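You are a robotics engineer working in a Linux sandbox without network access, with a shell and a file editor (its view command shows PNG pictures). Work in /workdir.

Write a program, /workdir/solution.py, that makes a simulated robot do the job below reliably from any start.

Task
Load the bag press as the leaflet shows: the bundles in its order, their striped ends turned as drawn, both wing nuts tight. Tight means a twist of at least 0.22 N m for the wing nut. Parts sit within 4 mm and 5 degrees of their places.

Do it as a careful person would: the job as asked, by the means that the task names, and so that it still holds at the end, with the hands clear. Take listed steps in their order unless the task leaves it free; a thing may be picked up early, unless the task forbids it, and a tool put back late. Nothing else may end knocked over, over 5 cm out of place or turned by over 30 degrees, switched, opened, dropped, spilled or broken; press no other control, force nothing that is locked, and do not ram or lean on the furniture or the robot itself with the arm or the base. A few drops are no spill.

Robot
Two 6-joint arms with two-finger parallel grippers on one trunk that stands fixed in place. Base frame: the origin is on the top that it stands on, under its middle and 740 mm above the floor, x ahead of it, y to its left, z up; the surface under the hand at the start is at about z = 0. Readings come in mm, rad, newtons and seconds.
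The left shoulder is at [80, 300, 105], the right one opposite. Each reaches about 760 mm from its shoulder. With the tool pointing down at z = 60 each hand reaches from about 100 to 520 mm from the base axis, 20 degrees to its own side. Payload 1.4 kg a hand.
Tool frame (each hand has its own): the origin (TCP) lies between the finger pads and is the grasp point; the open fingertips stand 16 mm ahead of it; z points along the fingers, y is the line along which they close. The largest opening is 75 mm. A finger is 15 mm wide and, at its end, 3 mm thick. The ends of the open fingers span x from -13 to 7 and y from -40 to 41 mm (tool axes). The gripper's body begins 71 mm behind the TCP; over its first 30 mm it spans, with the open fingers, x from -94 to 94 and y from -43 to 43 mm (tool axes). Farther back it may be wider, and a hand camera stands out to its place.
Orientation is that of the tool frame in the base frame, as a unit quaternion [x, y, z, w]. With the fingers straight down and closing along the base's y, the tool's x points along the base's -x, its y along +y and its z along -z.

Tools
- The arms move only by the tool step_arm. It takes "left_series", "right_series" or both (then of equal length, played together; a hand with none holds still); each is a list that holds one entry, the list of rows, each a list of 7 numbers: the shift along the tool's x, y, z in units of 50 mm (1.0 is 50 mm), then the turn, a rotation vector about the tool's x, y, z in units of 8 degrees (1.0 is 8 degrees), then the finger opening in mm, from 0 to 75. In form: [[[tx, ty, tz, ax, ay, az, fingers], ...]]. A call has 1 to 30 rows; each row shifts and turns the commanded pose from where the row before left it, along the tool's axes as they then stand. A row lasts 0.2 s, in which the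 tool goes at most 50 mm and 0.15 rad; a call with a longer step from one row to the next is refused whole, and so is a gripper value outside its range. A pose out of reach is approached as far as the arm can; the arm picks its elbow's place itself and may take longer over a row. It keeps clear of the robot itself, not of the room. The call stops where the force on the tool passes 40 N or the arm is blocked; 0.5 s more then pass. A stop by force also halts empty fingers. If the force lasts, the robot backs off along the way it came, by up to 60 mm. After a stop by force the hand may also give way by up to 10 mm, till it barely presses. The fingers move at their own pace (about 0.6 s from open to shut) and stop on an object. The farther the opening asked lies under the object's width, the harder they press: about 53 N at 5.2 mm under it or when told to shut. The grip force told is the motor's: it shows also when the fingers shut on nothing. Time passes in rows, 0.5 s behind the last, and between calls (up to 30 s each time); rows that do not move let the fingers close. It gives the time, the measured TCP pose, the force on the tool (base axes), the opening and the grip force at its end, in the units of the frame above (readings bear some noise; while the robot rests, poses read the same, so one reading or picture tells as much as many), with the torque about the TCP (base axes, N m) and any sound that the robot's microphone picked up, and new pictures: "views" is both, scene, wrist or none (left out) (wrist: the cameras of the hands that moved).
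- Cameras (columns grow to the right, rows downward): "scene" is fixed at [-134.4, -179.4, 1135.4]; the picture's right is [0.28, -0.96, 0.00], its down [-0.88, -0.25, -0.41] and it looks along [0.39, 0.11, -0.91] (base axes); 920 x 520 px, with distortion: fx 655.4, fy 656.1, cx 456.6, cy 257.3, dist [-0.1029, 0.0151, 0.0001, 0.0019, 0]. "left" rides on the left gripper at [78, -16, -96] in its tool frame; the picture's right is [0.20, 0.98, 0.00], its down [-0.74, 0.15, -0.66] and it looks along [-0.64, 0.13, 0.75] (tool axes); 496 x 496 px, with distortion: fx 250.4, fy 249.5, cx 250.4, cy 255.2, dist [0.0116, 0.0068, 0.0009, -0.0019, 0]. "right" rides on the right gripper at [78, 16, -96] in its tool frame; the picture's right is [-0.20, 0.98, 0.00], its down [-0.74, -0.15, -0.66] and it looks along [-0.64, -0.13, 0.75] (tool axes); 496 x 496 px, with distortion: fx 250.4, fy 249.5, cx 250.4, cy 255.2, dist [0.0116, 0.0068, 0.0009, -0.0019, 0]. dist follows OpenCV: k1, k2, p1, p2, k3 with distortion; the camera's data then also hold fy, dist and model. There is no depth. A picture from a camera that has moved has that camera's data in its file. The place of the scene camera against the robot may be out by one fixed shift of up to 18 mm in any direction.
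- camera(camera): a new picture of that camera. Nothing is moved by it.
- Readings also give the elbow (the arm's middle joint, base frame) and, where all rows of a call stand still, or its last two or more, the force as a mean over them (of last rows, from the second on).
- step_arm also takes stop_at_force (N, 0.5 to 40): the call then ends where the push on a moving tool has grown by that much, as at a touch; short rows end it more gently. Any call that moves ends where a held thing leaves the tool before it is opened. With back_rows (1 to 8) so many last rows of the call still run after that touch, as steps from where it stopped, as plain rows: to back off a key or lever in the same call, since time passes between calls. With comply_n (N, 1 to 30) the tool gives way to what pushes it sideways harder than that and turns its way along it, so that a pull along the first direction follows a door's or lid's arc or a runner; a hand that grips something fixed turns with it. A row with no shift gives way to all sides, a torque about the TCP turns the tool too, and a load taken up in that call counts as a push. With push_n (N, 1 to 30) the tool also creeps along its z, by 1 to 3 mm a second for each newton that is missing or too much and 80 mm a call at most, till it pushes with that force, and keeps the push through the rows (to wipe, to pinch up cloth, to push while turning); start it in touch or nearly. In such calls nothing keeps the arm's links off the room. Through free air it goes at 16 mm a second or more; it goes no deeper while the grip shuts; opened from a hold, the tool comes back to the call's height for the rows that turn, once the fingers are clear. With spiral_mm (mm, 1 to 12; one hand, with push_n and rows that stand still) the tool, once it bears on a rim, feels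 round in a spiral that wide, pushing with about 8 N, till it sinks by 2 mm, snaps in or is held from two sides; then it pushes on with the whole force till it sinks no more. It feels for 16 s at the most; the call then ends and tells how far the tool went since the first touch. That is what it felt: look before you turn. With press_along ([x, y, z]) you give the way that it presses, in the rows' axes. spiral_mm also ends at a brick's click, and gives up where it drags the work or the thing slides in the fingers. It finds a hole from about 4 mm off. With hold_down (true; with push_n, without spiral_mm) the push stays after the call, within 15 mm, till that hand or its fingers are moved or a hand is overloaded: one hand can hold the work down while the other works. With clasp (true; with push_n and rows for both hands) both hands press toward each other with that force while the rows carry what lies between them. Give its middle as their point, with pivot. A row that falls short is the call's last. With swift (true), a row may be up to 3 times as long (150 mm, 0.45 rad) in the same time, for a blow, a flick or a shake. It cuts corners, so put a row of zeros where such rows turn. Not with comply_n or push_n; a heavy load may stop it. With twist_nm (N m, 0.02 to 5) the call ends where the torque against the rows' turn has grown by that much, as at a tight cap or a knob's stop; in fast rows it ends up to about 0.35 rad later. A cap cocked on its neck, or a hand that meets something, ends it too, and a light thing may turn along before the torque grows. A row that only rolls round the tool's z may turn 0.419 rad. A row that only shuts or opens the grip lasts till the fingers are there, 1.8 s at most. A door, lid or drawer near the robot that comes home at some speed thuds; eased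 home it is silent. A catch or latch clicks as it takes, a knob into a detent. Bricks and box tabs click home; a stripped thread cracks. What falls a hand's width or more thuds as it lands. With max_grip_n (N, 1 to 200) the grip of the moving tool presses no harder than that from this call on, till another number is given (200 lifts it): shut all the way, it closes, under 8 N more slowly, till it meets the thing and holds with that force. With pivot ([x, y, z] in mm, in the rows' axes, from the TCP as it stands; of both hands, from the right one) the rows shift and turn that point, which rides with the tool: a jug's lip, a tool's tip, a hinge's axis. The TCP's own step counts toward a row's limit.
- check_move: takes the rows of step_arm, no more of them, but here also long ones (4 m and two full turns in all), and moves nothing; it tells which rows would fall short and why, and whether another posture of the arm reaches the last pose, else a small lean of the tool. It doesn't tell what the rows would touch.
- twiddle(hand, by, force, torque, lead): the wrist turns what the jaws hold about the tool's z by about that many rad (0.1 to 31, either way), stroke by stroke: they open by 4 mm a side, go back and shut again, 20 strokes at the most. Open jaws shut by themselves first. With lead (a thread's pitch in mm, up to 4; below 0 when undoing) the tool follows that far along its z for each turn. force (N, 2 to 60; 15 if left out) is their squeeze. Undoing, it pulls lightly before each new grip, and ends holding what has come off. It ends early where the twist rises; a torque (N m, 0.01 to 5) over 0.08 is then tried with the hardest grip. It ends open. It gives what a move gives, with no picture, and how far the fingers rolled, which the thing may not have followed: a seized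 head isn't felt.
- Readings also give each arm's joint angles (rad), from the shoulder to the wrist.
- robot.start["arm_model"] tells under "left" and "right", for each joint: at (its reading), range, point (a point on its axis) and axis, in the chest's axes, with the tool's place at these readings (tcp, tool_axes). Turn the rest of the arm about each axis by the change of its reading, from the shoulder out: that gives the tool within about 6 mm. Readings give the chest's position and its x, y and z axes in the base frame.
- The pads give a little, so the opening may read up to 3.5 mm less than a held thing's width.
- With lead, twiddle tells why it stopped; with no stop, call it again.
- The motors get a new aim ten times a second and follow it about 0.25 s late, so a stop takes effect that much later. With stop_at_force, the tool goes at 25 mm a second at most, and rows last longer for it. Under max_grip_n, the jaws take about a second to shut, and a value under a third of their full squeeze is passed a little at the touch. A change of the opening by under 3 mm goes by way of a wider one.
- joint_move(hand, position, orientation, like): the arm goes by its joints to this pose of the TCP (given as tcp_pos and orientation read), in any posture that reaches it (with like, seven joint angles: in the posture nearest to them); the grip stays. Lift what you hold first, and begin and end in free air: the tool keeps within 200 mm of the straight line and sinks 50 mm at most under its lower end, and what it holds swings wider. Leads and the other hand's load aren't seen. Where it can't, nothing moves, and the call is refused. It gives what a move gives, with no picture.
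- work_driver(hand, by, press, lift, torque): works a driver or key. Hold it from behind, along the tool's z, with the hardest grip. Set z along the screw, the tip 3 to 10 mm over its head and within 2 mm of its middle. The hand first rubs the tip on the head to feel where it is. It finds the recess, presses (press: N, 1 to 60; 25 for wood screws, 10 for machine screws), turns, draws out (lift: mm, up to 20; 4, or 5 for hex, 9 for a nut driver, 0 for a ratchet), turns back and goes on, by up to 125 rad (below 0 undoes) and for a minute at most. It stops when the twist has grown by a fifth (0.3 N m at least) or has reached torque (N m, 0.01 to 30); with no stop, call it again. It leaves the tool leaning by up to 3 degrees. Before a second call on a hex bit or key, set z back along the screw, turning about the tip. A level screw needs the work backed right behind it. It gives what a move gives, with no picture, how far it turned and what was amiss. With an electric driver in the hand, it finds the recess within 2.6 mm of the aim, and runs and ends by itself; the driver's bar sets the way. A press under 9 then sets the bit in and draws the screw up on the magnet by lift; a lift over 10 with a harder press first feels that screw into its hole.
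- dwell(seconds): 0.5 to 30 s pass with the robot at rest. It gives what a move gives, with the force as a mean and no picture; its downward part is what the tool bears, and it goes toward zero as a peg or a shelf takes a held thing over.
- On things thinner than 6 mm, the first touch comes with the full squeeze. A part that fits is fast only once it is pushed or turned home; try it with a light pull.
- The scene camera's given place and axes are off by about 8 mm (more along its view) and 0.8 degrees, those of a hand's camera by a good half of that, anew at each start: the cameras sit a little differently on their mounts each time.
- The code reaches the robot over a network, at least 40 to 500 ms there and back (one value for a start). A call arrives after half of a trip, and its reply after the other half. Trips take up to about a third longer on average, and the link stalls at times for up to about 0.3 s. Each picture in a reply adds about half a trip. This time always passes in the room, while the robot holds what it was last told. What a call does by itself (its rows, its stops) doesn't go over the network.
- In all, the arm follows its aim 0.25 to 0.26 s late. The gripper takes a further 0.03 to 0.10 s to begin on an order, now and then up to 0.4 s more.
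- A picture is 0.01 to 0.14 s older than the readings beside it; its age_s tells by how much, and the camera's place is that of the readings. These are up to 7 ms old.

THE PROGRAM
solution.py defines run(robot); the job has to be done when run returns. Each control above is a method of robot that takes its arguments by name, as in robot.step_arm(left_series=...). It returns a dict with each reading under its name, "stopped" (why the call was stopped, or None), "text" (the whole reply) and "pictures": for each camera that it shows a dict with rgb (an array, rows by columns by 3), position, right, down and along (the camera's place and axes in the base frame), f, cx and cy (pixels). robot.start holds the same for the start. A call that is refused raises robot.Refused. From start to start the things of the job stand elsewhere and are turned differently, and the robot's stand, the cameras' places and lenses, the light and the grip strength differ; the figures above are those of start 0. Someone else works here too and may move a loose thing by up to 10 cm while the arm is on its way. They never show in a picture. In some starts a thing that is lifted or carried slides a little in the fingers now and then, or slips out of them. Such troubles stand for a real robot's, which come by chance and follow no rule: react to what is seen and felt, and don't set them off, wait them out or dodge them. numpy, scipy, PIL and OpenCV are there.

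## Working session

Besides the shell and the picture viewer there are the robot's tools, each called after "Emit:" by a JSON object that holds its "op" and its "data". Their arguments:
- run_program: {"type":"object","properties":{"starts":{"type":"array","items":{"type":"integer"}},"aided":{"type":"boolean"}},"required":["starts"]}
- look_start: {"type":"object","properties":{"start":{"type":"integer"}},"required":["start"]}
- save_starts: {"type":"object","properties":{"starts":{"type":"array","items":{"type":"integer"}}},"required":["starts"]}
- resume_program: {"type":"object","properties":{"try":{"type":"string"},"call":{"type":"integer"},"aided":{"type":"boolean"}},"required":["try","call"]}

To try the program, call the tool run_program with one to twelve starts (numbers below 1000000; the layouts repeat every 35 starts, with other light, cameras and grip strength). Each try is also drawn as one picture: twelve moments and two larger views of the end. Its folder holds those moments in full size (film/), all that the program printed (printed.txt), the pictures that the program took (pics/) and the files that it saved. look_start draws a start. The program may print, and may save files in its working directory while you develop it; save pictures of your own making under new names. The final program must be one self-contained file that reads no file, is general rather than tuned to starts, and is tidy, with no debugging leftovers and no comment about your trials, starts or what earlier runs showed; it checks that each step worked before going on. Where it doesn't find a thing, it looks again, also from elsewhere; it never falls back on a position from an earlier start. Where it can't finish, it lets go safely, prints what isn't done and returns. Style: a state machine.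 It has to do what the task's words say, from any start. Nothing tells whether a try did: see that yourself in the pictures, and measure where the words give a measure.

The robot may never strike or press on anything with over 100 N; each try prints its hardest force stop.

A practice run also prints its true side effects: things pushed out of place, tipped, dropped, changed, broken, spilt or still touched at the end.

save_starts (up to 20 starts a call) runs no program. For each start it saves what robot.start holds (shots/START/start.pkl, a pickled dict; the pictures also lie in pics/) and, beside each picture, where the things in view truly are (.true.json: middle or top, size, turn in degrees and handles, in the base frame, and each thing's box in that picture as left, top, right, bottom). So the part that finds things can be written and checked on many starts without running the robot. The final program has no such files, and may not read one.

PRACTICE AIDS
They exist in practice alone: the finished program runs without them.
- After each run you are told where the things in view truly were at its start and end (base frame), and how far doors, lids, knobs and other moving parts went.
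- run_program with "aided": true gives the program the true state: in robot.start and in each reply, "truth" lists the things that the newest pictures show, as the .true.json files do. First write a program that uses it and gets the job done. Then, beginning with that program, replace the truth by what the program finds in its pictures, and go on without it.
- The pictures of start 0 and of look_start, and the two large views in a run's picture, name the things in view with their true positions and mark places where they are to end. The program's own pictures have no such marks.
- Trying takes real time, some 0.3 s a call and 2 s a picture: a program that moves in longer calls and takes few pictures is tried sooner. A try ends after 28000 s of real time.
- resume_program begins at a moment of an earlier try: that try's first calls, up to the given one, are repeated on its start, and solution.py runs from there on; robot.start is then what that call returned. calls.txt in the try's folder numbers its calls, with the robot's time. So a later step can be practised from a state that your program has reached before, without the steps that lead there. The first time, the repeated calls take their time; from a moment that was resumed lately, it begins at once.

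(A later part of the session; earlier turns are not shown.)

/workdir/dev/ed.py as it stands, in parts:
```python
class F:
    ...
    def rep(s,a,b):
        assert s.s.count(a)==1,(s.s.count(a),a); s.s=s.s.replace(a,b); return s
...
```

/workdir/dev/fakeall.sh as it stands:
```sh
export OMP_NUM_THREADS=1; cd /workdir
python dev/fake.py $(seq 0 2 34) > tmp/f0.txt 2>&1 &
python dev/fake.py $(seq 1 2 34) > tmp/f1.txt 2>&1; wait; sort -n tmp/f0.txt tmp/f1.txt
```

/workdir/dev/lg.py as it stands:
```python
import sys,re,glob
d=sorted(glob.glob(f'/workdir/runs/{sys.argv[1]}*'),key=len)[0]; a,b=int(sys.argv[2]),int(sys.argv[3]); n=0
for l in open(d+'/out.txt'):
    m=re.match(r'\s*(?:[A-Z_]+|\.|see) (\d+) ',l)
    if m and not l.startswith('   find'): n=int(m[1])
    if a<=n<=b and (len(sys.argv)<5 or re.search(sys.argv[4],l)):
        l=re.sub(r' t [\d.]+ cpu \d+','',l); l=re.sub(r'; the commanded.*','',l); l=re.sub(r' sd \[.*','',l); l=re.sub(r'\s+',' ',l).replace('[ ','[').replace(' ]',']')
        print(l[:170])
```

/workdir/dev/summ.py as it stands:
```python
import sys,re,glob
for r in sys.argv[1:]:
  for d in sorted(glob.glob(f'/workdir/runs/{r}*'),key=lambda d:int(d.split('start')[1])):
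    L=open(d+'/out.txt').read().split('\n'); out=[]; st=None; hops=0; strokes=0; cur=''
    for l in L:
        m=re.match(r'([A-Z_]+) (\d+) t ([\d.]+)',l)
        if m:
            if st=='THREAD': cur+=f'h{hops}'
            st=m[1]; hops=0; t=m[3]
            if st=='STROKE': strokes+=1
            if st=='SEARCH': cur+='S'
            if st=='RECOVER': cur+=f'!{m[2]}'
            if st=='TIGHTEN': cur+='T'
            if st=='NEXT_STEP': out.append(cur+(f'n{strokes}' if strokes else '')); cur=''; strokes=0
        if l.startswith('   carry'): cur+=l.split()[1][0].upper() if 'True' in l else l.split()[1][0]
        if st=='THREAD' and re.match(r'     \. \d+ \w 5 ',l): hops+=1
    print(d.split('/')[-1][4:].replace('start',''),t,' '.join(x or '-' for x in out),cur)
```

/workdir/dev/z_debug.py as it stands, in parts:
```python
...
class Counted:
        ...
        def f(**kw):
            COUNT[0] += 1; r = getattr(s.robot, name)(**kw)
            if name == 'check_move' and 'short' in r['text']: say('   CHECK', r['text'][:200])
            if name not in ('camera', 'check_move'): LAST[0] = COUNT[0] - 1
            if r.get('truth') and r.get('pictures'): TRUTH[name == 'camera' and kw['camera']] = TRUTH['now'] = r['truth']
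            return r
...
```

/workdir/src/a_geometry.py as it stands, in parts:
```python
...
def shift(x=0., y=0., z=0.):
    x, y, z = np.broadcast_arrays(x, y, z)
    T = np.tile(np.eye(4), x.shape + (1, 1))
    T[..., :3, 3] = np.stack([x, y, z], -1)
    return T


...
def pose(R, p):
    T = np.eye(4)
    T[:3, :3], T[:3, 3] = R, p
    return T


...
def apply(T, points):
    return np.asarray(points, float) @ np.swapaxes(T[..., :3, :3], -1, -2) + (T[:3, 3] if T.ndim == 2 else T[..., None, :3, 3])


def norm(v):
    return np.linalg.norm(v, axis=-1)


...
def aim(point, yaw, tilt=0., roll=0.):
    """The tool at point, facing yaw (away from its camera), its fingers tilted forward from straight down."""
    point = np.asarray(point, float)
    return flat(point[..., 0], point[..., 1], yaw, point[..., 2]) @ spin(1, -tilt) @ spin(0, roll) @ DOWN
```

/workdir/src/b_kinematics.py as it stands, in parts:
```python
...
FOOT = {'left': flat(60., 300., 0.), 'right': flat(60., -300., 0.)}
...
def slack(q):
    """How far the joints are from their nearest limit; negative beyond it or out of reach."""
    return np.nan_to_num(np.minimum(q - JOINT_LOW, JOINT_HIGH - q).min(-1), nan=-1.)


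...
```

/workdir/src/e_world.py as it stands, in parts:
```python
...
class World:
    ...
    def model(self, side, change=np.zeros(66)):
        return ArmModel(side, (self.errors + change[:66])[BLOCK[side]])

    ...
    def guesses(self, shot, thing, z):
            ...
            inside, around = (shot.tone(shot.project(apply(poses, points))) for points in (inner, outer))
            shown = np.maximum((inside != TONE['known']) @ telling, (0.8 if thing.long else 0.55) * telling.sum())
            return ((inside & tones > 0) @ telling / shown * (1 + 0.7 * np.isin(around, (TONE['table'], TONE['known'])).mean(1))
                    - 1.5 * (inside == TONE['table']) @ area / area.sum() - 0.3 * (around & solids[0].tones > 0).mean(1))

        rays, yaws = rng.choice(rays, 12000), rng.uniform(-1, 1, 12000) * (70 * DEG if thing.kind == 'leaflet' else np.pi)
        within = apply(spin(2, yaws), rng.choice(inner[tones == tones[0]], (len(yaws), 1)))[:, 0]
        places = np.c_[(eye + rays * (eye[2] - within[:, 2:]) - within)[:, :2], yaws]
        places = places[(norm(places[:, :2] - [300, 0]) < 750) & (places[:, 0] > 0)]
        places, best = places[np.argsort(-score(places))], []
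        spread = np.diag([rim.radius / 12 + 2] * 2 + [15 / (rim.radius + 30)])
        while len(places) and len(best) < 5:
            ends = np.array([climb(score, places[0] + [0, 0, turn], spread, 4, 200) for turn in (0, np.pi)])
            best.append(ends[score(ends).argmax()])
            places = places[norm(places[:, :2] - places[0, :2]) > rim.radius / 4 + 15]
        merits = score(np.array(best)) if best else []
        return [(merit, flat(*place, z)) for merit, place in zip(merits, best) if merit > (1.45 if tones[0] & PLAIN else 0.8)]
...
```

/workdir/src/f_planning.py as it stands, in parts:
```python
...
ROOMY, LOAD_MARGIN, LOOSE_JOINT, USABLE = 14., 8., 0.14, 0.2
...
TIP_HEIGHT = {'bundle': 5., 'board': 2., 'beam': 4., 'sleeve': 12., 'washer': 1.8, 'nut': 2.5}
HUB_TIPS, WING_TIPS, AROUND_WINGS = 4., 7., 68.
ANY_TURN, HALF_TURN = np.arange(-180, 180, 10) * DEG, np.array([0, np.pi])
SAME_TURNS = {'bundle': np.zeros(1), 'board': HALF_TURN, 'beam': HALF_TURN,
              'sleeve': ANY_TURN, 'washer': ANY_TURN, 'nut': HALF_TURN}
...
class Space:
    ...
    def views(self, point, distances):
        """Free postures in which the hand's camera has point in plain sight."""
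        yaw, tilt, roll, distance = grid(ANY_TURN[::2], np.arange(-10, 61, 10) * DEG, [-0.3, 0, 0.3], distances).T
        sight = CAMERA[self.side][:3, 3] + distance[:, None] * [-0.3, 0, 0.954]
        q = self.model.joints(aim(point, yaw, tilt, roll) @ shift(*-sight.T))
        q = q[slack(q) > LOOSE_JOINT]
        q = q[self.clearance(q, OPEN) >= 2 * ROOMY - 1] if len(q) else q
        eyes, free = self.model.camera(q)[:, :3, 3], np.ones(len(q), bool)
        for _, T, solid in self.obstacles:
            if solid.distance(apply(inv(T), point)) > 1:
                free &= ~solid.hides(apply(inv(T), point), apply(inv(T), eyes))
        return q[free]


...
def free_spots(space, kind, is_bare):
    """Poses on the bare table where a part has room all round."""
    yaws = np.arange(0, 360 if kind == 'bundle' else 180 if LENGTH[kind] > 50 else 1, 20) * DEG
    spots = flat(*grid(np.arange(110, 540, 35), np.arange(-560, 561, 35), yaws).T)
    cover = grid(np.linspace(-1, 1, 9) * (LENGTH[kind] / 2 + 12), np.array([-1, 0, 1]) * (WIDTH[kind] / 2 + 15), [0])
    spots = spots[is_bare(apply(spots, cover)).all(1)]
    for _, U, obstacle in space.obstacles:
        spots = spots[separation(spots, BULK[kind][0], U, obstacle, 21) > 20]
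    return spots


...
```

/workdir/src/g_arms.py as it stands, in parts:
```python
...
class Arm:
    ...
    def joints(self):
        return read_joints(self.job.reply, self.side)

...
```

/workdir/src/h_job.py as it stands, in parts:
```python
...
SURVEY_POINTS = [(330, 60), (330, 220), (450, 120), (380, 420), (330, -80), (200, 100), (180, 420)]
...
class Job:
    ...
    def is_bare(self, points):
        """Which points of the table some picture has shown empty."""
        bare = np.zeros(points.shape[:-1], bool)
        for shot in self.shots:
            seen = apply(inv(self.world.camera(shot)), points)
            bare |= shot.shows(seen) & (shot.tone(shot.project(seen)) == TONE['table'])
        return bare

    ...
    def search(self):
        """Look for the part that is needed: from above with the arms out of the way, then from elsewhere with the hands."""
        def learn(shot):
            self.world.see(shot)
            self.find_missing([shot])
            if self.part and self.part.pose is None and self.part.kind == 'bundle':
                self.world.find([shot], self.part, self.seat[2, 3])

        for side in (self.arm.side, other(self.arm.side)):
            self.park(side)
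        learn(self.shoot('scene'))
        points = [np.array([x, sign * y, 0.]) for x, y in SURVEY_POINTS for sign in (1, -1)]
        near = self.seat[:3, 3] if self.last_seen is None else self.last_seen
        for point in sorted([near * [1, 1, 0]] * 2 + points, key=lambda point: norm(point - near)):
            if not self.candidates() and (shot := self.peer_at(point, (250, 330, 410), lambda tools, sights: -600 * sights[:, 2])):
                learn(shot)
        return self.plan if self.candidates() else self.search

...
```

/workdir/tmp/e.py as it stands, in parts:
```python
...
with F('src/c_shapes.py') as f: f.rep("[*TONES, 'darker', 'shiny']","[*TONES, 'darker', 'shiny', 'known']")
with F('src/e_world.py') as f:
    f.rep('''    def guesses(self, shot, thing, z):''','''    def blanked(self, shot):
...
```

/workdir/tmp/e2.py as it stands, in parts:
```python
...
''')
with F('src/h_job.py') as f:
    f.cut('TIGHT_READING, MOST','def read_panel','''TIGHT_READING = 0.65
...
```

```bash
cd /workdir && python dev/lg.py 038_start10 690 935 'APPROACH|carry|Setback|TAKE|BRING|THREAD|SLID|UNSEEN|SEARCH|START_NUT|RECOVER' | cut -c1-170 | tail -32;  python dev/lg.py 038_start10 760 800 '\. [0-9]+ l 5|see' | cut -c1-150 | head -14
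```

```text
APPROACH 697 nut [464.5 239.2 0.] rel [-190.9 184.2 -0.1 -0. -0. -168.5] true [464.0, 240.0, 13.0] 100.0 0 0.0 
 carry left True [-3.5 -0. -19.9 -31.1 -0. -176.4] [280.3 163.2 172.] roll 0 
TAKE 709 nut [464.7 238.2 0.] rel [-189.8 184.5 -0.1 -0. -0. -168.9] true [464.0, 240.0, 13.0] 100.0 0 0.0 
BRING 712 nut [464.9 238.1 50.5] rel [-189.7 184.6 50.4 -0.2 -0.5 -168.7] true [465.0, 240.0, 64.0] 100.0 0 50.0 
THREAD 716 nut [278.8 163.5 181.4] rel [-115.2 -1.5 181.3 -0.4 -0.4 -89.6] true [279.0, 165.0, 194.0] 180.0 0 181.0 
START_NUT 726 nut [280.3 163.9 172.] rel [-115.7 0.1 172. 0.2 0.4 -89.3] true [280.0, 165.0, 185.0] 180.0 0 172.0 
APPROACH 730 nut [74.7 54.4 0.] rel [-6.3 -205.7 -0. 0. 0. 159.] true [75.0, 56.0, 13.0] 70.0 0 0.0 
 carry left True [-7.7 -3.1 -18.9 -59.3 -11.5 -146.8] [280.5 -66.7 172.1] roll -0 
TAKE 739 nut [75.1 54.2 0.] rel [-6.1 -205.2 -0. 0. 0. 159.1] true [75.0, 56.0, 13.0] 70.0 0 0.0 
BRING 742 nut [73.9 54.3 54.5] rel [-6.2 -206.4 54.5 -0. -0.2 156.9] true [75.0, 56.0, 67.0] 68.0 0 54.0 
THREAD 746 nut [277.7 -65. 181.6] rel [113.3 -2.8 181.5 -0.7 -0. -99.7] true [278.0, -64.0, 194.0] 169.0 0 181.0 
PRINT Setback in thread: the nut does not go onto the rods 
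RECOVER 910 nut [284.5 -70. 177.] rel [118.3 4. 176.9 1.7 -0.1 -99.3] true [286.0, -69.0, 189.0] 170.0 2 175.0 
BRING 912 nut [284.5 -69.3 177.6] rel [117.7 4.1 177.5 1.1 0.1 -99.3] true [286.0, -69.0, 189.0] 170.0 2 175.0 
APPROACH 919 nut [74.1 52.7 0.2] rel [-4.5 -206.3 0.2 0. 0. 159.4] true [74.0, 53.0, 13.0] 71.0 0 0.0 
 carry left True [-7.7 -3.1 -18.9 -59.3 -11.5 -146.8] [280.4 -66.6 172.1] roll -0 
TAKE 928 nut [73.3 52.5 0.3] rel [-4.3 -207. 0.3 0.1 0.1 159.7] true [74.0, 53.0, 13.0] 71.0 0 0.0 
BRING 931 nut [73.7 53.3 53.4] rel [-5.1 -206.6 53.4 0.3 0.2 140.6] true [73.0, 55.0, 66.0] 67.0 1 52.0 
THREAD 935 nut [279.3 -65.1 178.2] rel [113.5 -1.1 178.1 -1. -0.2 -118.9] true [280.0, -65.0, 191.0] 166.0 1 177.0 
 . 762 l 5 at [283.4 -67. 176.] lag [1.5 -0.7 6.4] F [-0.1 0.8 8.9] Mz 0.02 w 18.5 
 see 763 left 5 pre?(46,0.00,0.00) pin?(48,0.50,0.00) nut(114,0.67,0.00) [0.3 -0.1 0.1 0. 0. -0.1] 
 . 770 l 5 at [283.9 -68.5 176.7] lag [3.3 -2.2 6.3] F [0.2 -2. 5.8] Mz 0.06 w 18.5 
 see 771 left 5 pre?(48,0.00,0.00) pin?(48,0.50,0.00) nut(114,0.67,0.00) [0.2 -0.1 0.1 -0. -0. -0.] 
 . 782 l 5 at [279.6 -66.1 175.4] lag [-0.1 0.9 3.6] F [-1.5 0.5 8.2] Mz -0.02 w 18.5 
 see 783 left 7 pre?(45,0.00,0.00) nut(114,0.67,0.00) [0.3 -0.1 0. -0. -0. -0.] 
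 . 794 l 5 at [282.3 -69.8 176.4] lag [2.3 -2.6 5.5] F [-0.4 -1. 7.] Mz -0.01 w 18.5 
 see 795 left 5 pre?(47,0.00,0.00) pin?(48,0.50,0.00) nut(115,0.75,0.00) [0.2 -0.1 -0.1 0. 0. -0.1] 
```

```bash
cd /workdir && cat > tmp/e1.py <<'P'
import sys; sys.path.insert(0,'dev')
from ed import F
with F('src/e_world.py') as f:
    f.rep("places = places[(norm(places[:, :2] - [300, 0]) < 750) & (places[:, 0] > 0)]",
          "places = places[(norm(abs(places[:, :2]) - FOOT['left'][:2, 3]) < 750) & (places[:, 0] > -20)]")
with F('src/f_planning.py') as f:
    f.rep('''        q = self.model.joints(aim(point, yaw, tilt, roll) @ shift(*-sight.T))
        q = q[slack(q) > LOOSE_JOINT]
''','''        tools = aim(point, yaw, tilt, roll) @ shift(*-sight.T)
        q = self.model.joints(tools)
        q = q[(slack(q) > LOOSE_JOINT) & (abs(tools[:, :2, 3]) < ROOM_TO_LOOK).all(1)]
''')
    f.rep("HUB_TIPS, WING_TIPS, AROUND_WINGS = 4., 7., 68.\n","HUB_TIPS, WING_TIPS, AROUND_WINGS = 4., 7., 68.\nROOM_TO_LOOK = np.array([600., 640.])\n")
    f.rep('''    """Poses on the bare table where a part has room all round."""''','''    """Poses on the bare table, not too far from the press, where a part has room all round."""''')
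    f.rep("spots = spots[is_bare(apply(spots, cover)).all(1)]","spots = spots[is_bare(apply(spots, cover)).all(1) & (abs(spots[:, 1, 3] - space.press.pose[1, 3]) < 520)]")
with F('src/h_job.py') as f:
    f.rep("points = [np.array([x, sign * y, 0.]) for x, y in SURVEY_POINTS for sign in (1, -1)]","points = [np.array([x, sign * y, 0.]) for x, y in SURVEY_POINTS + [(280, 680)] for sign in (1, -1)]")
P
python tmp/e1.py; bash dev/fakeall.sh | cut -c1-130; bash dev/mk.sh
```

```text
0 v4/4  L R lL R lL R L L L R L R n18 n18 .  t1119 cpu10 (9.1, 'lower', 'orange bundle')
1 v4/4  L R lL R L R R R L R L R n18 n18 .  t1076 cpu10 (7.5, 'lower', 'board')
2 v4/4  L R lL R L R rL R L R L R n18 n18 .  t1114 cpu13 (7.0, 'take', 'sleeve')
3 v4/4  L R L R lL R lL L L R lL L n18 n18 .  t1122 cpu19 (4.2, 'descend', 'nut')
4 v4/4  L R lL R lL R L R R  [Setback in plan: no hand can fetch the washer] S* [Setback in plan: no hand can fetch the washer]  [
5 v4/4  lL R L R lL R L R L R L R n18 n18 .  t1122 cpu10 (7.5, 'lower', 'board')
6 v3/4  L L L R lR L L L L L L L n18 n18 .  t1034 cpu11 (6.9, 'descend', 'washer')
7 v4/3  L R lL R lL R L SSSSSSSSSS [Not done: fit the right sleeve, fit the left washer, fit the right washer, fit the left nut, f
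8 v4/4  L L L R L R L L L R L L n18 n18 .  t1052 cpu10 (-3.3, 'descend', 'purple bundle')
9 v4/4  lL R lR R lR R L R R R L R n18 n18 .  t1135 cpu11 (9.0, 'lower', 'orange bundle')
10 v4/4  lL L lL R lL R L L L R L L n18 n18 .  t1144 cpu9 (9.1, 'lower', 'orange bundle')
11 v4/4  L lL L R L R L R L R L R n18 n18 .  t1093 cpu10 (7.9, 'lower', 'board')
12 v4/4  L R lL R lL R L R L R R R n18 n18 .  t1099 cpu8 (9.1, 'lower', 'orange bundle')
13 v4/4  R R R R L R R R L R L R n18 n18 .  t1032 cpu12 (2.3, 'descend', 'nut')
14 v4/4  L R R R L R R R L R L R n18 n18 .  t1046 cpu10 (5.0, 'descend', 'purple bundle')
15 v4/4  L R lL R L R L L L R L R n18 n18 .  t1081 cpu10 (2.6, 'take', 'sleeve')
16 v4/4  L R lL R lL R L L L L L R n18 n18 .  t1096 cpu10 (6.1, 'take', 'board')
17 v4/3  R R rR R L R L R L R L lR n18 n18 .  t1101 cpu13 (8.0, 'take', 'purple bundle')
18 v4/3  R R R R R R R R R R R R n18 n18 .  t989 cpu11 (5.8, 'lower', 'orange bundle')
19 v4/4  L R L R lL R L R L R L R n18 n18 .  t1110 cpu11 (3.2, 'descend', 'purple bundle')
20 v4/4  L L L R L R L L L R L R n18 n18 .  t1054 cpu9 (5.4, 'release', 'purple bundle')
21 v4/4  L R lL R lL R L L L R L R n18 n18 .  t1103 cpu12 (9.1, 'lower', 'orange bundle')
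22 v4/4  L R lL R L R L L L R R R n18 n18 .  t1061 cpu9 (7.6, 'descend', 'orange bundle')
23 v4/4  lL L L L L R L L L L L L n18 n18 .  t1065 cpu10 (9.1, 'lower', 'orange bundle')
24 v4/4  L R L R lL R L R L R L R n18 n18 .  t1112 cpu11 (3.2, 'descend', 'washer')
25 v4/4  lL L lL R lL R L L L R L R n18 n18 .  t1127 cpu10 (5.6, 'descend', 'beam')
26 v4/4  L R lL R L R L R L R L R n18 n18 .  t1106 cpu13 (5.8, 'descend', 'nut')
27 v4/4  L R R R L R L R L R R R n18 n18 .  t1040 cpu9 (4.9, 'lower', 'purple bundle')
28 v3/4  L L L R L R L L L R L L n18 n18 .  t1040 cpu10 (5.8, 'lower', 'board')
29 v4/3  L L lL R lL R L L lL L L L n18 n18 .  t1094 cpu10 (9.1, 'lower', 'orange bundle')
30 v4/4  L R lL R L R L R L R R R n18 n18 .  t1076 cpu9 (8.9, 'take', 'sleeve')
31 v4/4  L R lL R lL R L R L R L R n18 n18 .  t1131 cpu11 (9.1, 'lower', 'orange bundle')
32 v4/4  lL R lL R L R L R rL R L R n18 n18 .  t1167 cpu11 (6.0, 'descend', 'washer')
33 v4/4  R R lR R R R R R R R L R n18 n18 .  t1048 cpu11 (3.2, 'bring', 'nut')
34 v4/4  L R L R L R L R L R L R n18 n18 .  t1059 cpu7 (7.5, 'lower', 'board')
1969 solution.py
```

Emit:
{"op": "run_program", "data": {"starts": [53,25,26,27,28,30,31,34], "aided": true}}

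```text
start 53: the program ran to its end; ended at 645 s after 523 calls; force stops 0; side effects: none; picture: runs/039_start53/film.png
truly, at the start (base frame, mm): orange bundle middle [113.0, -75.0, 10.0], turned -97.0 degrees; press board middle [433.0, -432.0, 5.0], turned -104.0 degrees; purple bundle middle [408.0, -95.0, 10.0], turned -21.0 degrees; press board middle [389.0, -637.0, 5.0], turned 1.0 degrees; pink bundle middle [280.0, 102.0, 10.0], turned -155.0 degrees; top beam middle [224.0, -808.0, 9.0], turned -8.0 degrees; spacer sleeve middle [216.0, -212.0, 15.0], turned -163.0 degrees; spacer sleeve middle [116.0, -447.0, 15.0], turned -2.0 degrees; thick washer middle [239.0, -295.0, 4.0], turned 4.0 degrees; wing nut middle [564.0, -98.0, 13.0], turned -158.0 degrees; wing nut middle [185.0, -407.0, 13.0], turned 175.0 degrees; leaflet middle [649.0, -367.0, 133.0], turned -86.0 degrees; blotting paper ream middle [650.0, 140.0, 15.0], turned -88.0 degrees
truly, at the end (base frame, mm): orange bundle middle [331.0, -299.0, 40.0], turned -90.0 degrees; press board middle [329.0, -301.0, 54.0], turned 90.0 degrees; purple bundle middle [330.0, -300.0, 69.0], turned 90.0 degrees; press board middle [330.0, -301.0, 83.0], turned -90.0 degrees; pink bundle middle [329.0, -299.0, 98.0], turned -90.0 degrees; top beam middle [331.0, -300.0, 117.0], turned -90.0 degrees; spacer sleeve middle [331.0, -185.0, 141.0], turned -76.0 degrees; spacer sleeve middle [330.0, -415.0, 141.0], turned -40.0 degrees; thick washer middle [330.0, -186.0, 160.0], turned 26.0 degrees; thick washer middle [225.0, -149.0, 4.0], turned 34.0 degrees; wing nut middle [185.0, -407.0, 13.0], turned 175.0 degrees
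The leaflet shows: orange striped to the right, purple striped to the left, pink striped to the right
Setback in plan: no hand can fetch the washer
Setback in plan: no hand can fetch the washer
Setback in plan: no hand can fetch the washer
Setback in plan: no hand can fetch the washer
Setback in plan: no hand can fetch the washer
Setback in plan: no hand can fetch the washer
Setback in plan: no hand can fetch the washer
Setback in plan: no hand can fetch the washer
Setback in plan: no hand can fetch the washer
Setback in plan: no hand can fetch the washer
Setback in plan: no hand can fetch the washer
Not done: fit the right washer, fit the left nut, fit the right nut, tighten the nuts
t 645.2 cpu 51

start 25: the program ran to its end; ended at 1489 s after 992 calls; force stops 0; side effects: none; picture: runs/039_start25/film.png
truly, at the start (base frame, mm): orange bundle middle [407.0, 428.0, 10.0], turned -163.0 degrees; press board middle [317.0, -138.0, 5.0], turned -2.0 degrees; purple bundle middle [440.0, 258.0, 10.0], turned -30.0 degrees; press board middle [410.0, -223.0, 5.0], turned -1.0 degrees; pink bundle middle [239.0, 595.0, 10.0], turned -128.0 degrees; top beam middle [296.0, -322.0, 9.0], turned 11.0 degrees; spacer sleeve middle [516.0, 92.0, 15.0], turned -45.0 degrees; spacer sleeve middle [137.0, -204.0, 15.0], turned 116.0 degrees; thick washer middle [236.0, 297.0, 4.0], turned -94.0 degrees; thick washer middle [208.0, -64.0, 4.0], turned -39.0 degrees; wing nut middle [439.0, 59.0, 13.0], turned 24.0 degrees; wing nut middle [191.0, 142.0, 13.0], turned 2.0 degrees; leaflet middle [649.0, 100.0, 133.0], turned -90.0 degrees; blotting paper ream middle [650.0, 540.0, 15.0], turned -88.0 degrees
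truly, at the end (base frame, mm): orange bundle middle [330.0, 100.0, 40.0], turned -90.0 degrees; press board middle [331.0, 99.0, 54.0], turned -90.0 degrees; purple bundle middle [331.0, 99.0, 68.0], turned 90.0 degrees; press board middle [331.0, 100.0, 82.0], turned 90.0 degrees; pink bundle middle [330.0, 99.0, 97.0], turned -90.0 degrees; top beam middle [331.0, 99.0, 116.0], turned 90.0 degrees; spacer sleeve middle [330.0, 215.0, 140.0], turned -66.0 degrees; spacer sleeve middle [331.0, -15.0, 140.0], turned 151.0 degrees; thick washer middle [331.0, 215.0, 159.0], turned 179.0 degrees; thick washer middle [331.0, -15.0, 159.0], turned -4.0 degrees; wing nut middle [330.0, -15.0, 176.0], turned -93.0 degrees; wing nut middle [330.0, 215.0, 176.0], turned 9.0 degrees
The leaflet shows: orange striped to the right, purple striped to the left, pink striped to the right
Setback in regrip: the fingers missed the nut
The press is loaded and both nuts are tight.
t 1488.5 cpu 78

start 26: the program ran to its end; ended at 1894 s after 961 calls; force stops 0; side effects: none; picture: runs/039_start26/film.png
truly, at the start (base frame, mm): orange bundle middle [194.0, 438.0, 10.0], turned 45.0 degrees; press board middle [333.0, -219.0, 5.0], turned 0.0 degrees; purple bundle middle [230.0, 144.0, 10.0], turned -97.0 degrees; press board middle [405.0, -305.0, 5.0], turned 1.0 degrees; pink bundle middle [450.0, 416.0, 10.0], turned 127.0 degrees; top beam middle [317.0, -452.0, 9.0], turned 151.0 degrees; spacer sleeve middle [147.0, -96.0, 15.0], turned 178.0 degrees; spacer sleeve middle [197.0, -93.0, 15.0], turned -31.0 degrees; thick washer middle [460.0, 157.0, 4.0], turned -75.0 degrees; thick washer middle [424.0, -58.0, 4.0], turned -20.0 degrees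; wing nut middle [112.0, 165.0, 13.0], turned -15.0 degrees; wing nut middle [461.0, 19.0, 13.0], turned -40.0 degrees; blotting paper ream middle [650.0, 440.0, 15.0], turned -88.0 degrees; leaflet middle [662.0, -20.0, 133.0], turned -89.0 degrees
truly, at the end (base frame, mm): orange bundle middle [331.0, -1.0, 40.0], turned -89.0 degrees; press board middle [331.0, 0.0, 54.0], turned 90.0 degrees; purple bundle middle [331.0, 0.0, 68.0], turned 90.0 degrees; press board middle [330.0, -1.0, 82.0], turned 90.0 degrees; pink bundle middle [330.0, -1.0, 97.0], turned -90.0 degrees; top beam middle [331.0, -1.0, 116.0], turned -90.0 degrees; spacer sleeve middle [331.0, -115.0, 140.0], turned -175.0 degrees; spacer sleeve middle [331.0, 115.0, 140.0], turned -61.0 degrees; thick washer middle [331.0, 115.0, 159.0], turned -23.0 degrees; thick washer middle [331.0, -115.0, 158.0], turned -51.0 degrees; wing nut middle [330.0, -115.0, 176.0], turned 154.0 degrees; wing nut middle [330.0, 115.0, 176.0], turned 20.0 degrees
The leaflet shows: orange striped to the right, purple striped to the left, pink striped to the right
Setback in bring: stopped in row 8 (left hand): the held thing left the tool; the commanded pose is now the measured one
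Setback in take: stopped in row 5 (right hand): the held thing left the tool; the commanded pose is now the measured one
Setback in bring: stopped in row 7 (right hand): the held thing left the tool; the commanded pose is now the measured one
The press is loaded and both nuts are tight.
t 1893.5 cpu 78

start 27: the program ran to its end; ended at 1487 s after 918 calls; force stops 0; side effects: none; picture: runs/039_start27/film.png
truly, at the start (base frame, mm): orange bundle middle [208.0, 231.0, 10.0], turned -3.0 degrees; press board middle [377.0, -303.0, 5.0], turned 7.0 degrees; purple bundle middle [199.0, 124.0, 10.0], turned 170.0 degrees; press board middle [336.0, -459.0, 5.0], turned 12.0 degrees; pink bundle middle [404.0, 352.0, 10.0], turned -11.0 degrees; top beam middle [299.0, -576.0, 9.0], turned 174.0 degrees; spacer sleeve middle [231.0, -70.0, 15.0], turned -114.0 degrees; spacer sleeve middle [219.0, 14.0, 15.0], turned -158.0 degrees; thick washer middle [470.0, 87.0, 4.0], turned -84.0 degrees; thick washer middle [155.0, -42.0, 4.0], turned -21.0 degrees; wing nut middle [485.0, -178.0, 13.0], turned 114.0 degrees; wing nut middle [432.0, -96.0, 13.0], turned -154.0 degrees; blotting paper ream middle [650.0, 340.0, 15.0], turned -88.0 degrees; leaflet middle [659.0, -86.0, 133.0], turned -91.0 degrees
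truly, at the end (base frame, mm): orange bundle middle [329.0, -100.0, 40.0], turned -90.0 degrees; press board middle [331.0, -100.0, 54.0], turned 90.0 degrees; purple bundle middle [330.0, -99.0, 68.0], turned 90.0 degrees; press board middle [331.0, -99.0, 82.0], turned 90.0 degrees; pink bundle middle [329.0, -100.0, 97.0], turned -90.0 degrees; top beam middle [329.0, -101.0, 116.0], turned -90.0 degrees; spacer sleeve middle [330.0, -215.0, 140.0], turned 177.0 degrees; spacer sleeve middle [331.0, 15.0, 140.0], turned -101.0 degrees; thick washer middle [331.0, 15.0, 159.0], turned -72.0 degrees; thick washer middle [331.0, -215.0, 159.0], turned -57.0 degrees; wing nut middle [330.0, -215.0, 176.0], turned -32.0 degrees; wing nut middle [330.0, 15.0, 176.0], turned 162.0 degrees
The leaflet shows: orange striped to the right, purple striped to the left, pink striped to the right
Setback in regrip: the fingers missed the nut
Setback in regrip: the fingers missed the nut
Setback in regrip: the fingers missed the nut
The press is loaded and both nuts are tight.
t 1486.6 cpu 70

start 28: the program ran to its end; ended at 696 s after 298 calls; force stops 0; side effects: none; picture: runs/039_start28/film.png
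truly, at the start (base frame, mm): orange bundle middle [292.0, 423.0, 10.0], turned -29.0 degrees; press board middle [345.0, -66.0, 5.0], turned -2.0 degrees; purple bundle middle [229.0, 653.0, 10.0], turned 162.0 degrees; press board middle [388.0, -179.0, 5.0], turned 7.0 degrees; pink bundle middle [318.0, 546.0, 10.0], turned -177.0 degrees; top beam middle [332.0, -285.0, 9.0], turned -6.0 degrees; spacer sleeve middle [230.0, 76.0, 15.0], turned 150.0 degrees; spacer sleeve middle [414.0, 75.0, 15.0], turned 22.0 degrees; thick washer middle [245.0, 295.0, 4.0], turned 48.0 degrees; thick washer middle [114.0, 148.0, 4.0], turned 16.0 degrees; wing nut middle [210.0, 138.0, 13.0], turned 112.0 degrees; wing nut middle [522.0, 215.0, 13.0], turned 77.0 degrees; leaflet middle [659.0, 124.0, 133.0], turned -92.0 degrees; blotting paper ream middle [650.0, 590.0, 15.0], turned -88.0 degrees
truly, at the end (base frame, mm): orange bundle middle [330.0, 149.0, 40.0], turned 90.0 degrees; press board middle [345.0, -66.0, 5.0], turned -2.0 degrees; purple bundle middle [229.0, 653.0, 10.0], turned 162.0 degrees; press board middle [388.0, -179.0, 5.0], turned 7.0 degrees; pink bundle middle [318.0, 546.0, 10.0], turned -177.0 degrees; top beam middle [332.0, -285.0, 9.0], turned -6.0 degrees; spacer sleeve middle [230.0, 76.0, 15.0], turned 150.0 degrees; spacer sleeve middle [414.0, 75.0, 15.0], turned 22.0 degrees; thick washer middle [245.0, 295.0, 4.0], turned 48.0 degrees; thick washer middle [114.0, 148.0, 4.0], turned 16.0 degrees; wing nut middle [210.0, 138.0, 13.0], turned 112.0 degrees; wing nut middle [522.0, 215.0, 13.0], turned 77.0 degrees
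The leaflet shows: orange striped to the right, purple striped to the left, pink striped to the right
Setback in plan: no hand can fetch the orange bundle
Setback in plan: no hand can fetch the orange bundle
Setback in plan: no hand can fetch the orange bundle
Setback in plan: no hand can fetch the orange bundle
Setback in plan: no hand can fetch the orange bundle
Setback in plan: no hand can fetch the orange bundle
Setback in plan: no hand can fetch the orange bundle
Setback in plan: no hand can fetch the orange bundle
Setback in plan: no hand can fetch the orange bundle
Setback in plan: no hand can fetch the orange bundle
Not done: fit the orange bundle, fit the board, fit the purple bundle, fit the board, fit the pink bundle, fit the beam, fit the left sleeve, fit the right sleeve, fit the left washer, fit the right washer, fit the left nut, fit the right nut, tighten the nuts
t 696.1 cpu 84

start 30: the program ran to its end; ended at 1404 s after 926 calls; force stops 0; side effects: none; picture: runs/039_start30/film.png
truly, at the start (base frame, mm): orange bundle middle [488.0, 243.0, 10.0], turned 81.0 degrees; press board middle [372.0, -233.0, 5.0], turned -1.0 degrees; purple bundle middle [295.0, 343.0, 10.0], turned 59.0 degrees; press board middle [453.0, -334.0, 5.0], turned -6.0 degrees; pink bundle middle [273.0, 514.0, 10.0], turned 25.0 degrees; top beam middle [360.0, -477.0, 9.0], turned -26.0 degrees; spacer sleeve middle [267.0, 175.0, 15.0], turned -6.0 degrees; spacer sleeve middle [487.0, -28.0, 15.0], turned 24.0 degrees; thick washer middle [228.0, 98.0, 4.0], turned -161.0 degrees; thick washer middle [153.0, -68.0, 4.0], turned 52.0 degrees; wing nut middle [226.0, -1.0, 13.0], turned -118.0 degrees; wing nut middle [419.0, 6.0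, 13.0], turned 114.0 degrees; blotting paper ream middle [650.0, 440.0, 15.0], turned -88.0 degrees; leaflet middle [653.0, 13.0, 133.0], turned -93.0 degrees
truly, at the end (base frame, mm): orange bundle middle [329.0, -1.0, 40.0], turned -90.0 degrees; press board middle [331.0, -1.0, 54.0], turned 90.0 degrees; purple bundle middle [330.0, 0.0, 68.0], turned 90.0 degrees; press board middle [330.0, 0.0, 82.0], turned 90.0 degrees; pink bundle middle [330.0, 0.0, 97.0], turned -90.0 degrees; top beam middle [331.0, 0.0, 116.0], turned 90.0 degrees; spacer sleeve middle [331.0, 115.0, 140.0], turned 11.0 degrees; spacer sleeve middle [330.0, -115.0, 140.0], turned -12.0 degrees; thick washer middle [331.0, 115.0, 159.0], turned -122.0 degrees; thick washer middle [331.0, -115.0, 159.0], turned 50.0 degrees; wing nut middle [330.0, -115.0, 176.0], turned 165.0 degrees; wing nut middle [330.0, 115.0, 176.0], turned 91.0 degrees
The leaflet shows: orange striped to the right, purple striped to the left, pink striped to the right
Setback in regrip: the fingers missed the nut
The press is loaded and both nuts are tight.
t 1404.2 cpu 73

start 31: the program ran to its end; ended at 1606 s after 918 calls; force stops 0; side effects: none; picture: runs/039_start31/film.png
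truly, at the start (base frame, mm): orange bundle middle [258.0, 326.0, 10.0], turned -12.0 degrees; press board middle [387.0, -233.0, 5.0], turned -3.0 degrees; purple bundle middle [411.0, 230.0, 10.0], turned -5.0 degrees; press board middle [290.0, -335.0, 5.0], turned 7.0 degrees; pink bundle middle [318.0, 521.0, 10.0], turned -114.0 degrees; top beam middle [319.0, -471.0, 9.0], turned -19.0 degrees; spacer sleeve middle [505.0, -15.0, 15.0], turned -156.0 degrees; spacer sleeve middle [222.0, 63.0, 15.0], turned -15.0 degrees; thick washer middle [175.0, -42.0, 4.0], turned 133.0 degrees; thick washer middle [43.0, 125.0, 4.0], turned 23.0 degrees; wing nut middle [190.0, 111.0, 13.0], turned 19.0 degrees; wing nut middle [496.0, -115.0, 13.0], turned -114.0 degrees; blotting paper ream middle [650.0, 440.0, 15.0], turned -88.0 degrees; leaflet middle [657.0, 8.0, 133.0], turned -90.0 degrees
truly, at the end (base frame, mm): orange bundle middle [329.0, 0.0, 40.0], turned -90.0 degrees; press board middle [331.0, 0.0, 54.0], turned 90.0 degrees; purple bundle middle [331.0, 0.0, 68.0], turned 90.0 degrees; press board middle [331.0, 1.0, 82.0], turned 90.0 degrees; pink bundle middle [331.0, 0.0, 97.0], turned -90.0 degrees; top beam middle [329.0, -1.0, 116.0], turned 90.0 degrees; spacer sleeve middle [329.0, -115.0, 140.0], turned -172.0 degrees; spacer sleeve middle [331.0, 115.0, 140.0], turned 47.0 degrees; thick washer middle [331.0, 115.0, 159.0], turned -165.0 degrees; thick washer middle [331.0, -114.0, 159.0], turned -74.0 degrees; wing nut middle [330.0, 115.0, 176.0], turned -3.0 degrees; wing nut middle [330.0, -115.0, 176.0], turned 164.0 degrees
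The leaflet shows: orange striped to the right, purple striped to the left, pink striped to the right
Setback in take: stopped in row 5 (left hand): the held thing left the tool; the commanded pose is now the measured one
The press is loaded and both nuts are tight.
t 1605.8 cpu 77

start 34: the program ran to its end; ended at 1778 s after 1235 calls; force stops 0; side effects: none; picture: runs/039_start34/film.png
truly, at the start (base frame, mm): orange bundle middle [380.0, 302.0, 10.0], turned 0.0 degrees; press board middle [333.0, -219.0, 5.0], turned 0.0 degrees; purple bundle middle [418.0, 219.0, 10.0], turned -177.0 degrees; press board middle [346.0, -298.0, 5.0], turned 3.0 degrees; pink bundle middle [372.0, 388.0, 10.0], turned 11.0 degrees; top beam middle [325.0, -484.0, 9.0], turned -54.0 degrees; spacer sleeve middle [180.0, -72.0, 15.0], turned -112.0 degrees; spacer sleeve middle [243.0, -153.0, 15.0], turned 119.0 degrees; thick washer middle [160.0, 158.0, 4.0], turned -103.0 degrees; thick washer middle [114.0, -100.0, 4.0], turned 76.0 degrees; wing nut middle [486.0, 34.0, 13.0], turned 118.0 degrees; wing nut middle [451.0, -94.0, 13.0], turned 30.0 degrees; blotting paper ream middle [650.0, 440.0, 15.0], turned -88.0 degrees; leaflet middle [629.0, -76.0, 133.0], turned -91.0 degrees
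truly, at the end (base frame, mm): orange bundle middle [330.0, 0.0, 40.0], turned -90.0 degrees; press board middle [329.0, 1.0, 54.0], turned 90.0 degrees; purple bundle middle [330.0, -1.0, 68.0], turned 90.0 degrees; press board middle [329.0, -1.0, 82.0], turned 90.0 degrees; pink bundle middle [331.0, -1.0, 97.0], turned -90.0 degrees; top beam middle [331.0, 1.0, 116.0], turned 90.0 degrees; spacer sleeve middle [330.0, 115.0, 140.0], turned -44.0 degrees; spacer sleeve middle [330.0, -115.0, 140.0], turned 162.0 degrees; thick washer middle [331.0, 115.0, 159.0], turned -163.0 degrees; thick washer middle [330.0, -115.0, 158.0], turned 77.0 degrees; wing nut middle [330.0, 115.0, 176.0], turned 180.0 degrees; wing nut middle [330.0, -115.0, 175.0], turned -122.0 degrees
The leaflet shows: orange striped to the right, purple striped to the left, pink striped to the right
Setback in thread: the board does not go onto the rods
The press is loaded and both nuts are tight.
t 1778.2 cpu 99
```

```bash
cd /workdir; python dev/summ.py 039; python dev/lg.py 039_start28 40 140 'APPROACH|carry|Setback|TAKE|DESCEND|SEARCH|INSPECT|LOWER|BRING|PLAN|see|find' | cut -c1-150 | sed -n '/APPROACH/,$p' | head -50
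```

```text
25 1482.7 - lL Lh4 lL Rh4 lL Rh4 Lh5 Lh4 Lh2 Lh2 Lh1 Rh6 T!841Tn25 Tn23 Tn1 
26 1887.9 - L Rh4 l!173SlL R!252SRh8 L Rh4 Lh4 Rh4 Lh2 Rh2 Lh1 R!676SRh1 Tn20 Tn23 Tn1 
27 1481.1 - L Rh6 R Rh6 L Rh4 Lh6 Rh4 Lh2 Rh2 Rh1 Rh1 Tn24 !799!814!823Tn22 Tn1 
28 692.3 - LLLL!105S!121S!136S!150S!164S!180S!206S!221S!235SS!294
30 1398.8 - L Rh4 lL Rh7 L Rh4 Lh4 Rh4 Lh2 Rh2 Rh5 Rh1 Tn19 T!898Tn19 Tn1 
31 1600.0 - L Rh6 l!196SlL Rh4 lL Rh4 Lh4 Rh4 Lh2 Rh2 Lh1 Rh2 Tn19 Tn18 Tn1 
34 1773.4 - L Rh23!373Rh14 L Rh4 L Rh4 Lh4 Rh4 Lh2 Rh2 Lh1 RRh1 Tn24 Tn23 Tn1 
53 644.4 - R Rh4 R Rh4 R Rh4 Rh4 Rh4 Rh2 !489S!493S!496S!499S!502S!505S!508S!511S!514S!517S!520
APPROACH 54 orange bundle [284.7 426.6 -0.] rel [-272.8 -38.7 -0. -0. 0. 60.1] true [292.0, 423.0, 10.0] -29.0 0 0.0 
 carry left True [-39.6 -0. -22.1 31.1 0. -176.4] [328.2 154.5 30.] roll 0 
 see 57 left 4 pre?(418,0.49,0.04) ora(822,0.52,0.00) [0.2 0.3 -0. 0. -0. 0.2] 
 see 58 scene 14 ora(34,0.93,0.00) [0. 0. -0. -0. 0. -0.] 
PLAN 58 orange bundle [285. 426.8 -0.] rel [-272.9 -38.3 -0. -0. -0. -118.7] true [292.0, 423.0, 10.0] -29.0 0 0.0 
APPROACH 58 orange bundle [285. 426.8 -0.] rel [-272.9 -38.3 -0. -0. -0. -118.7] true [292.0, 423.0, 10.0] -29.0 0 0.0 
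 carry left True [-39.6 -0. -22.1 31.1 0. -176.4] [328.1 154.6 30.] roll 0 
 see 60 left 5 ora(829,0.51,0.09) [0.1 0.1 -0. 0. 0. -0.2] 
 see 61 scene 14 [0. -0. 0. 0. 0. 0.] 
PLAN 61 orange bundle [284.8 426.7 -0.] rel [-272.8 -38.2 -0. -0. 0. 60.1] true [292.0, 423.0, 10.0] -29.0 0 0.0 
APPROACH 61 orange bundle [284.8 426.7 -0.] rel [-272.8 -38.2 -0. -0. 0. 60.1] true [292.0, 423.0, 10.0] -29.0 0 0.0 
 carry left True [-39.6 -0. -22.1 31.1 0. -176.4] [328. 154.7 30.] roll 0 
 see 63 left 4 pre?(427,0.46,0.03) ora(821,0.50,0.00) [0.2 0.1 -0. -0. 0. 0.2] 
 see 64 scene 14 ora(34,0.93,0.00) [-0. 0. -0. -0. 0. -0.] 
PLAN 64 orange bundle [285.1 426.8 -0.] rel [-272.8 -37.9 -0. -0. -0. -118.8] true [292.0, 423.0, 10.0] -29.0 0 0.0 
APPROACH 64 orange bundle [285.1 426.8 -0.] rel [-272.8 -37.9 -0. -0. -0. -118.8] true [292.0, 423.0, 10.0] -29.0 0 0.0 
 carry left True [-39.6 -0. -22.1 31.1 0. -176.4] [328. 154.7 30.] roll 0 
 see 66 left 4 ora?(826,0.45,0.09) [0.2 0.1 0. -0. 0. -0.1] 
 see 67 scene 14 [0. -0. 0. 0. 0. 0.] 
DESCEND 68 orange bundle [284.8 426.9 -0.] rel [-272.9 -38.2 -0. -0. -0. -119.] true [292.0, 423.0, 10.0] -29.0 0 0.0 
 see 70 left 3 pre?(74,0.46,0.00) ora?(914,0.42,0.10) [-0.1 0.2 0. 0. 0. 0.1] 
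 see 77 left 3 pre?(24,0.50,0.00) ora?(933,0.42,0.13) [-0. 0.2 0. 0. 0. -0.] 
TAKE 77 orange bundle [284.7 426.5 -0.] rel [-272.6 -38.2 -0. -0. -0. -118.9] true [292.0, 423.0, 10.0] -29.0 0 0.0 
 see 80 left 3 pre?(64,0.52,0.19) ora?(702,0.45,0.14) [-0. -0.1 0.3 0.1 0.9 0.1] 
 see 81 scene 13 [0. -0. -0. 0. 0. 0.] 
BRING 81 orange bundle [285.6 426.6 53.9] rel [-272.7 -37.3 53.8 1.1 0.7 -118.9] true [292.0, 423.0, 64.0] -29.0 0 53.0 
 see 83 left 6 pre?(302,0.48,0.00) ora?(702,0.33,0.07) sle?(34,0.00,0.00) [-0.2 0. 0.1 0. 0.1 -0.] 
 see 84 scene 11 ora?(91,0.12,0.13) [0. 0. 0. 0. -0. 0.] 
LOWER 85 orange bundle [325.4 156. 182.8] rel [-1.4 -2.4 182.8 -0.2 0.4 -0.3] true [324.0, 152.0, 224.0] 90.0 3 211.0 
 see 87 left 6 ora?(702,0.35,0.00) [-0. 0. 0.2 -0.1 0. 0.] 
 see 88 scene 11 ora?(77,0.18,0.00) [-0. -0. -0. -0. 0. 0.] 
 see 101 left 8 ora?(743,0.43,0.00) [0.3 0.2 0. -0. 0. -0.1] 
 see 102 scene 11 ora?(101,0.37,0.00) [-0. 0. -0. -0. 0. 0.] 
INSPECT 102 orange bundle [328.3 154.4 30.] rel [0.9 0.6 30. -0. 0. 0.] true [330.0, 149.0, 40.0] 90.0 0 30.0 
 see 105 left 9 ora(689,0.52,0.02) [-0.3 0.4 -0.1 -0.1 0. 0.1] 
PLAN 105 orange bundle [328.7 154.7 30.] rel [0.6 1. 29.9 -0. -0.1 -178.9] true [330.0, 149.0, 40.0] 90.0 0 30.0 
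PRINT Setback in plan: no hand can fetch the orange bundle 
SEARCH 107 
 see 109 scene 14 
 find orange bundle 1 None 
 find orange bundle 1 None 
 see 111 left 4 
 find orange bundle 1 None 
 find orange bundle 1 None 
 see 113 left 3 
 find orange bundle 1 None 
 find orange bundle 1 None 
 see 115 left 4 
 find orange bundle 1 None 
 find orange bundle 1 None 
```

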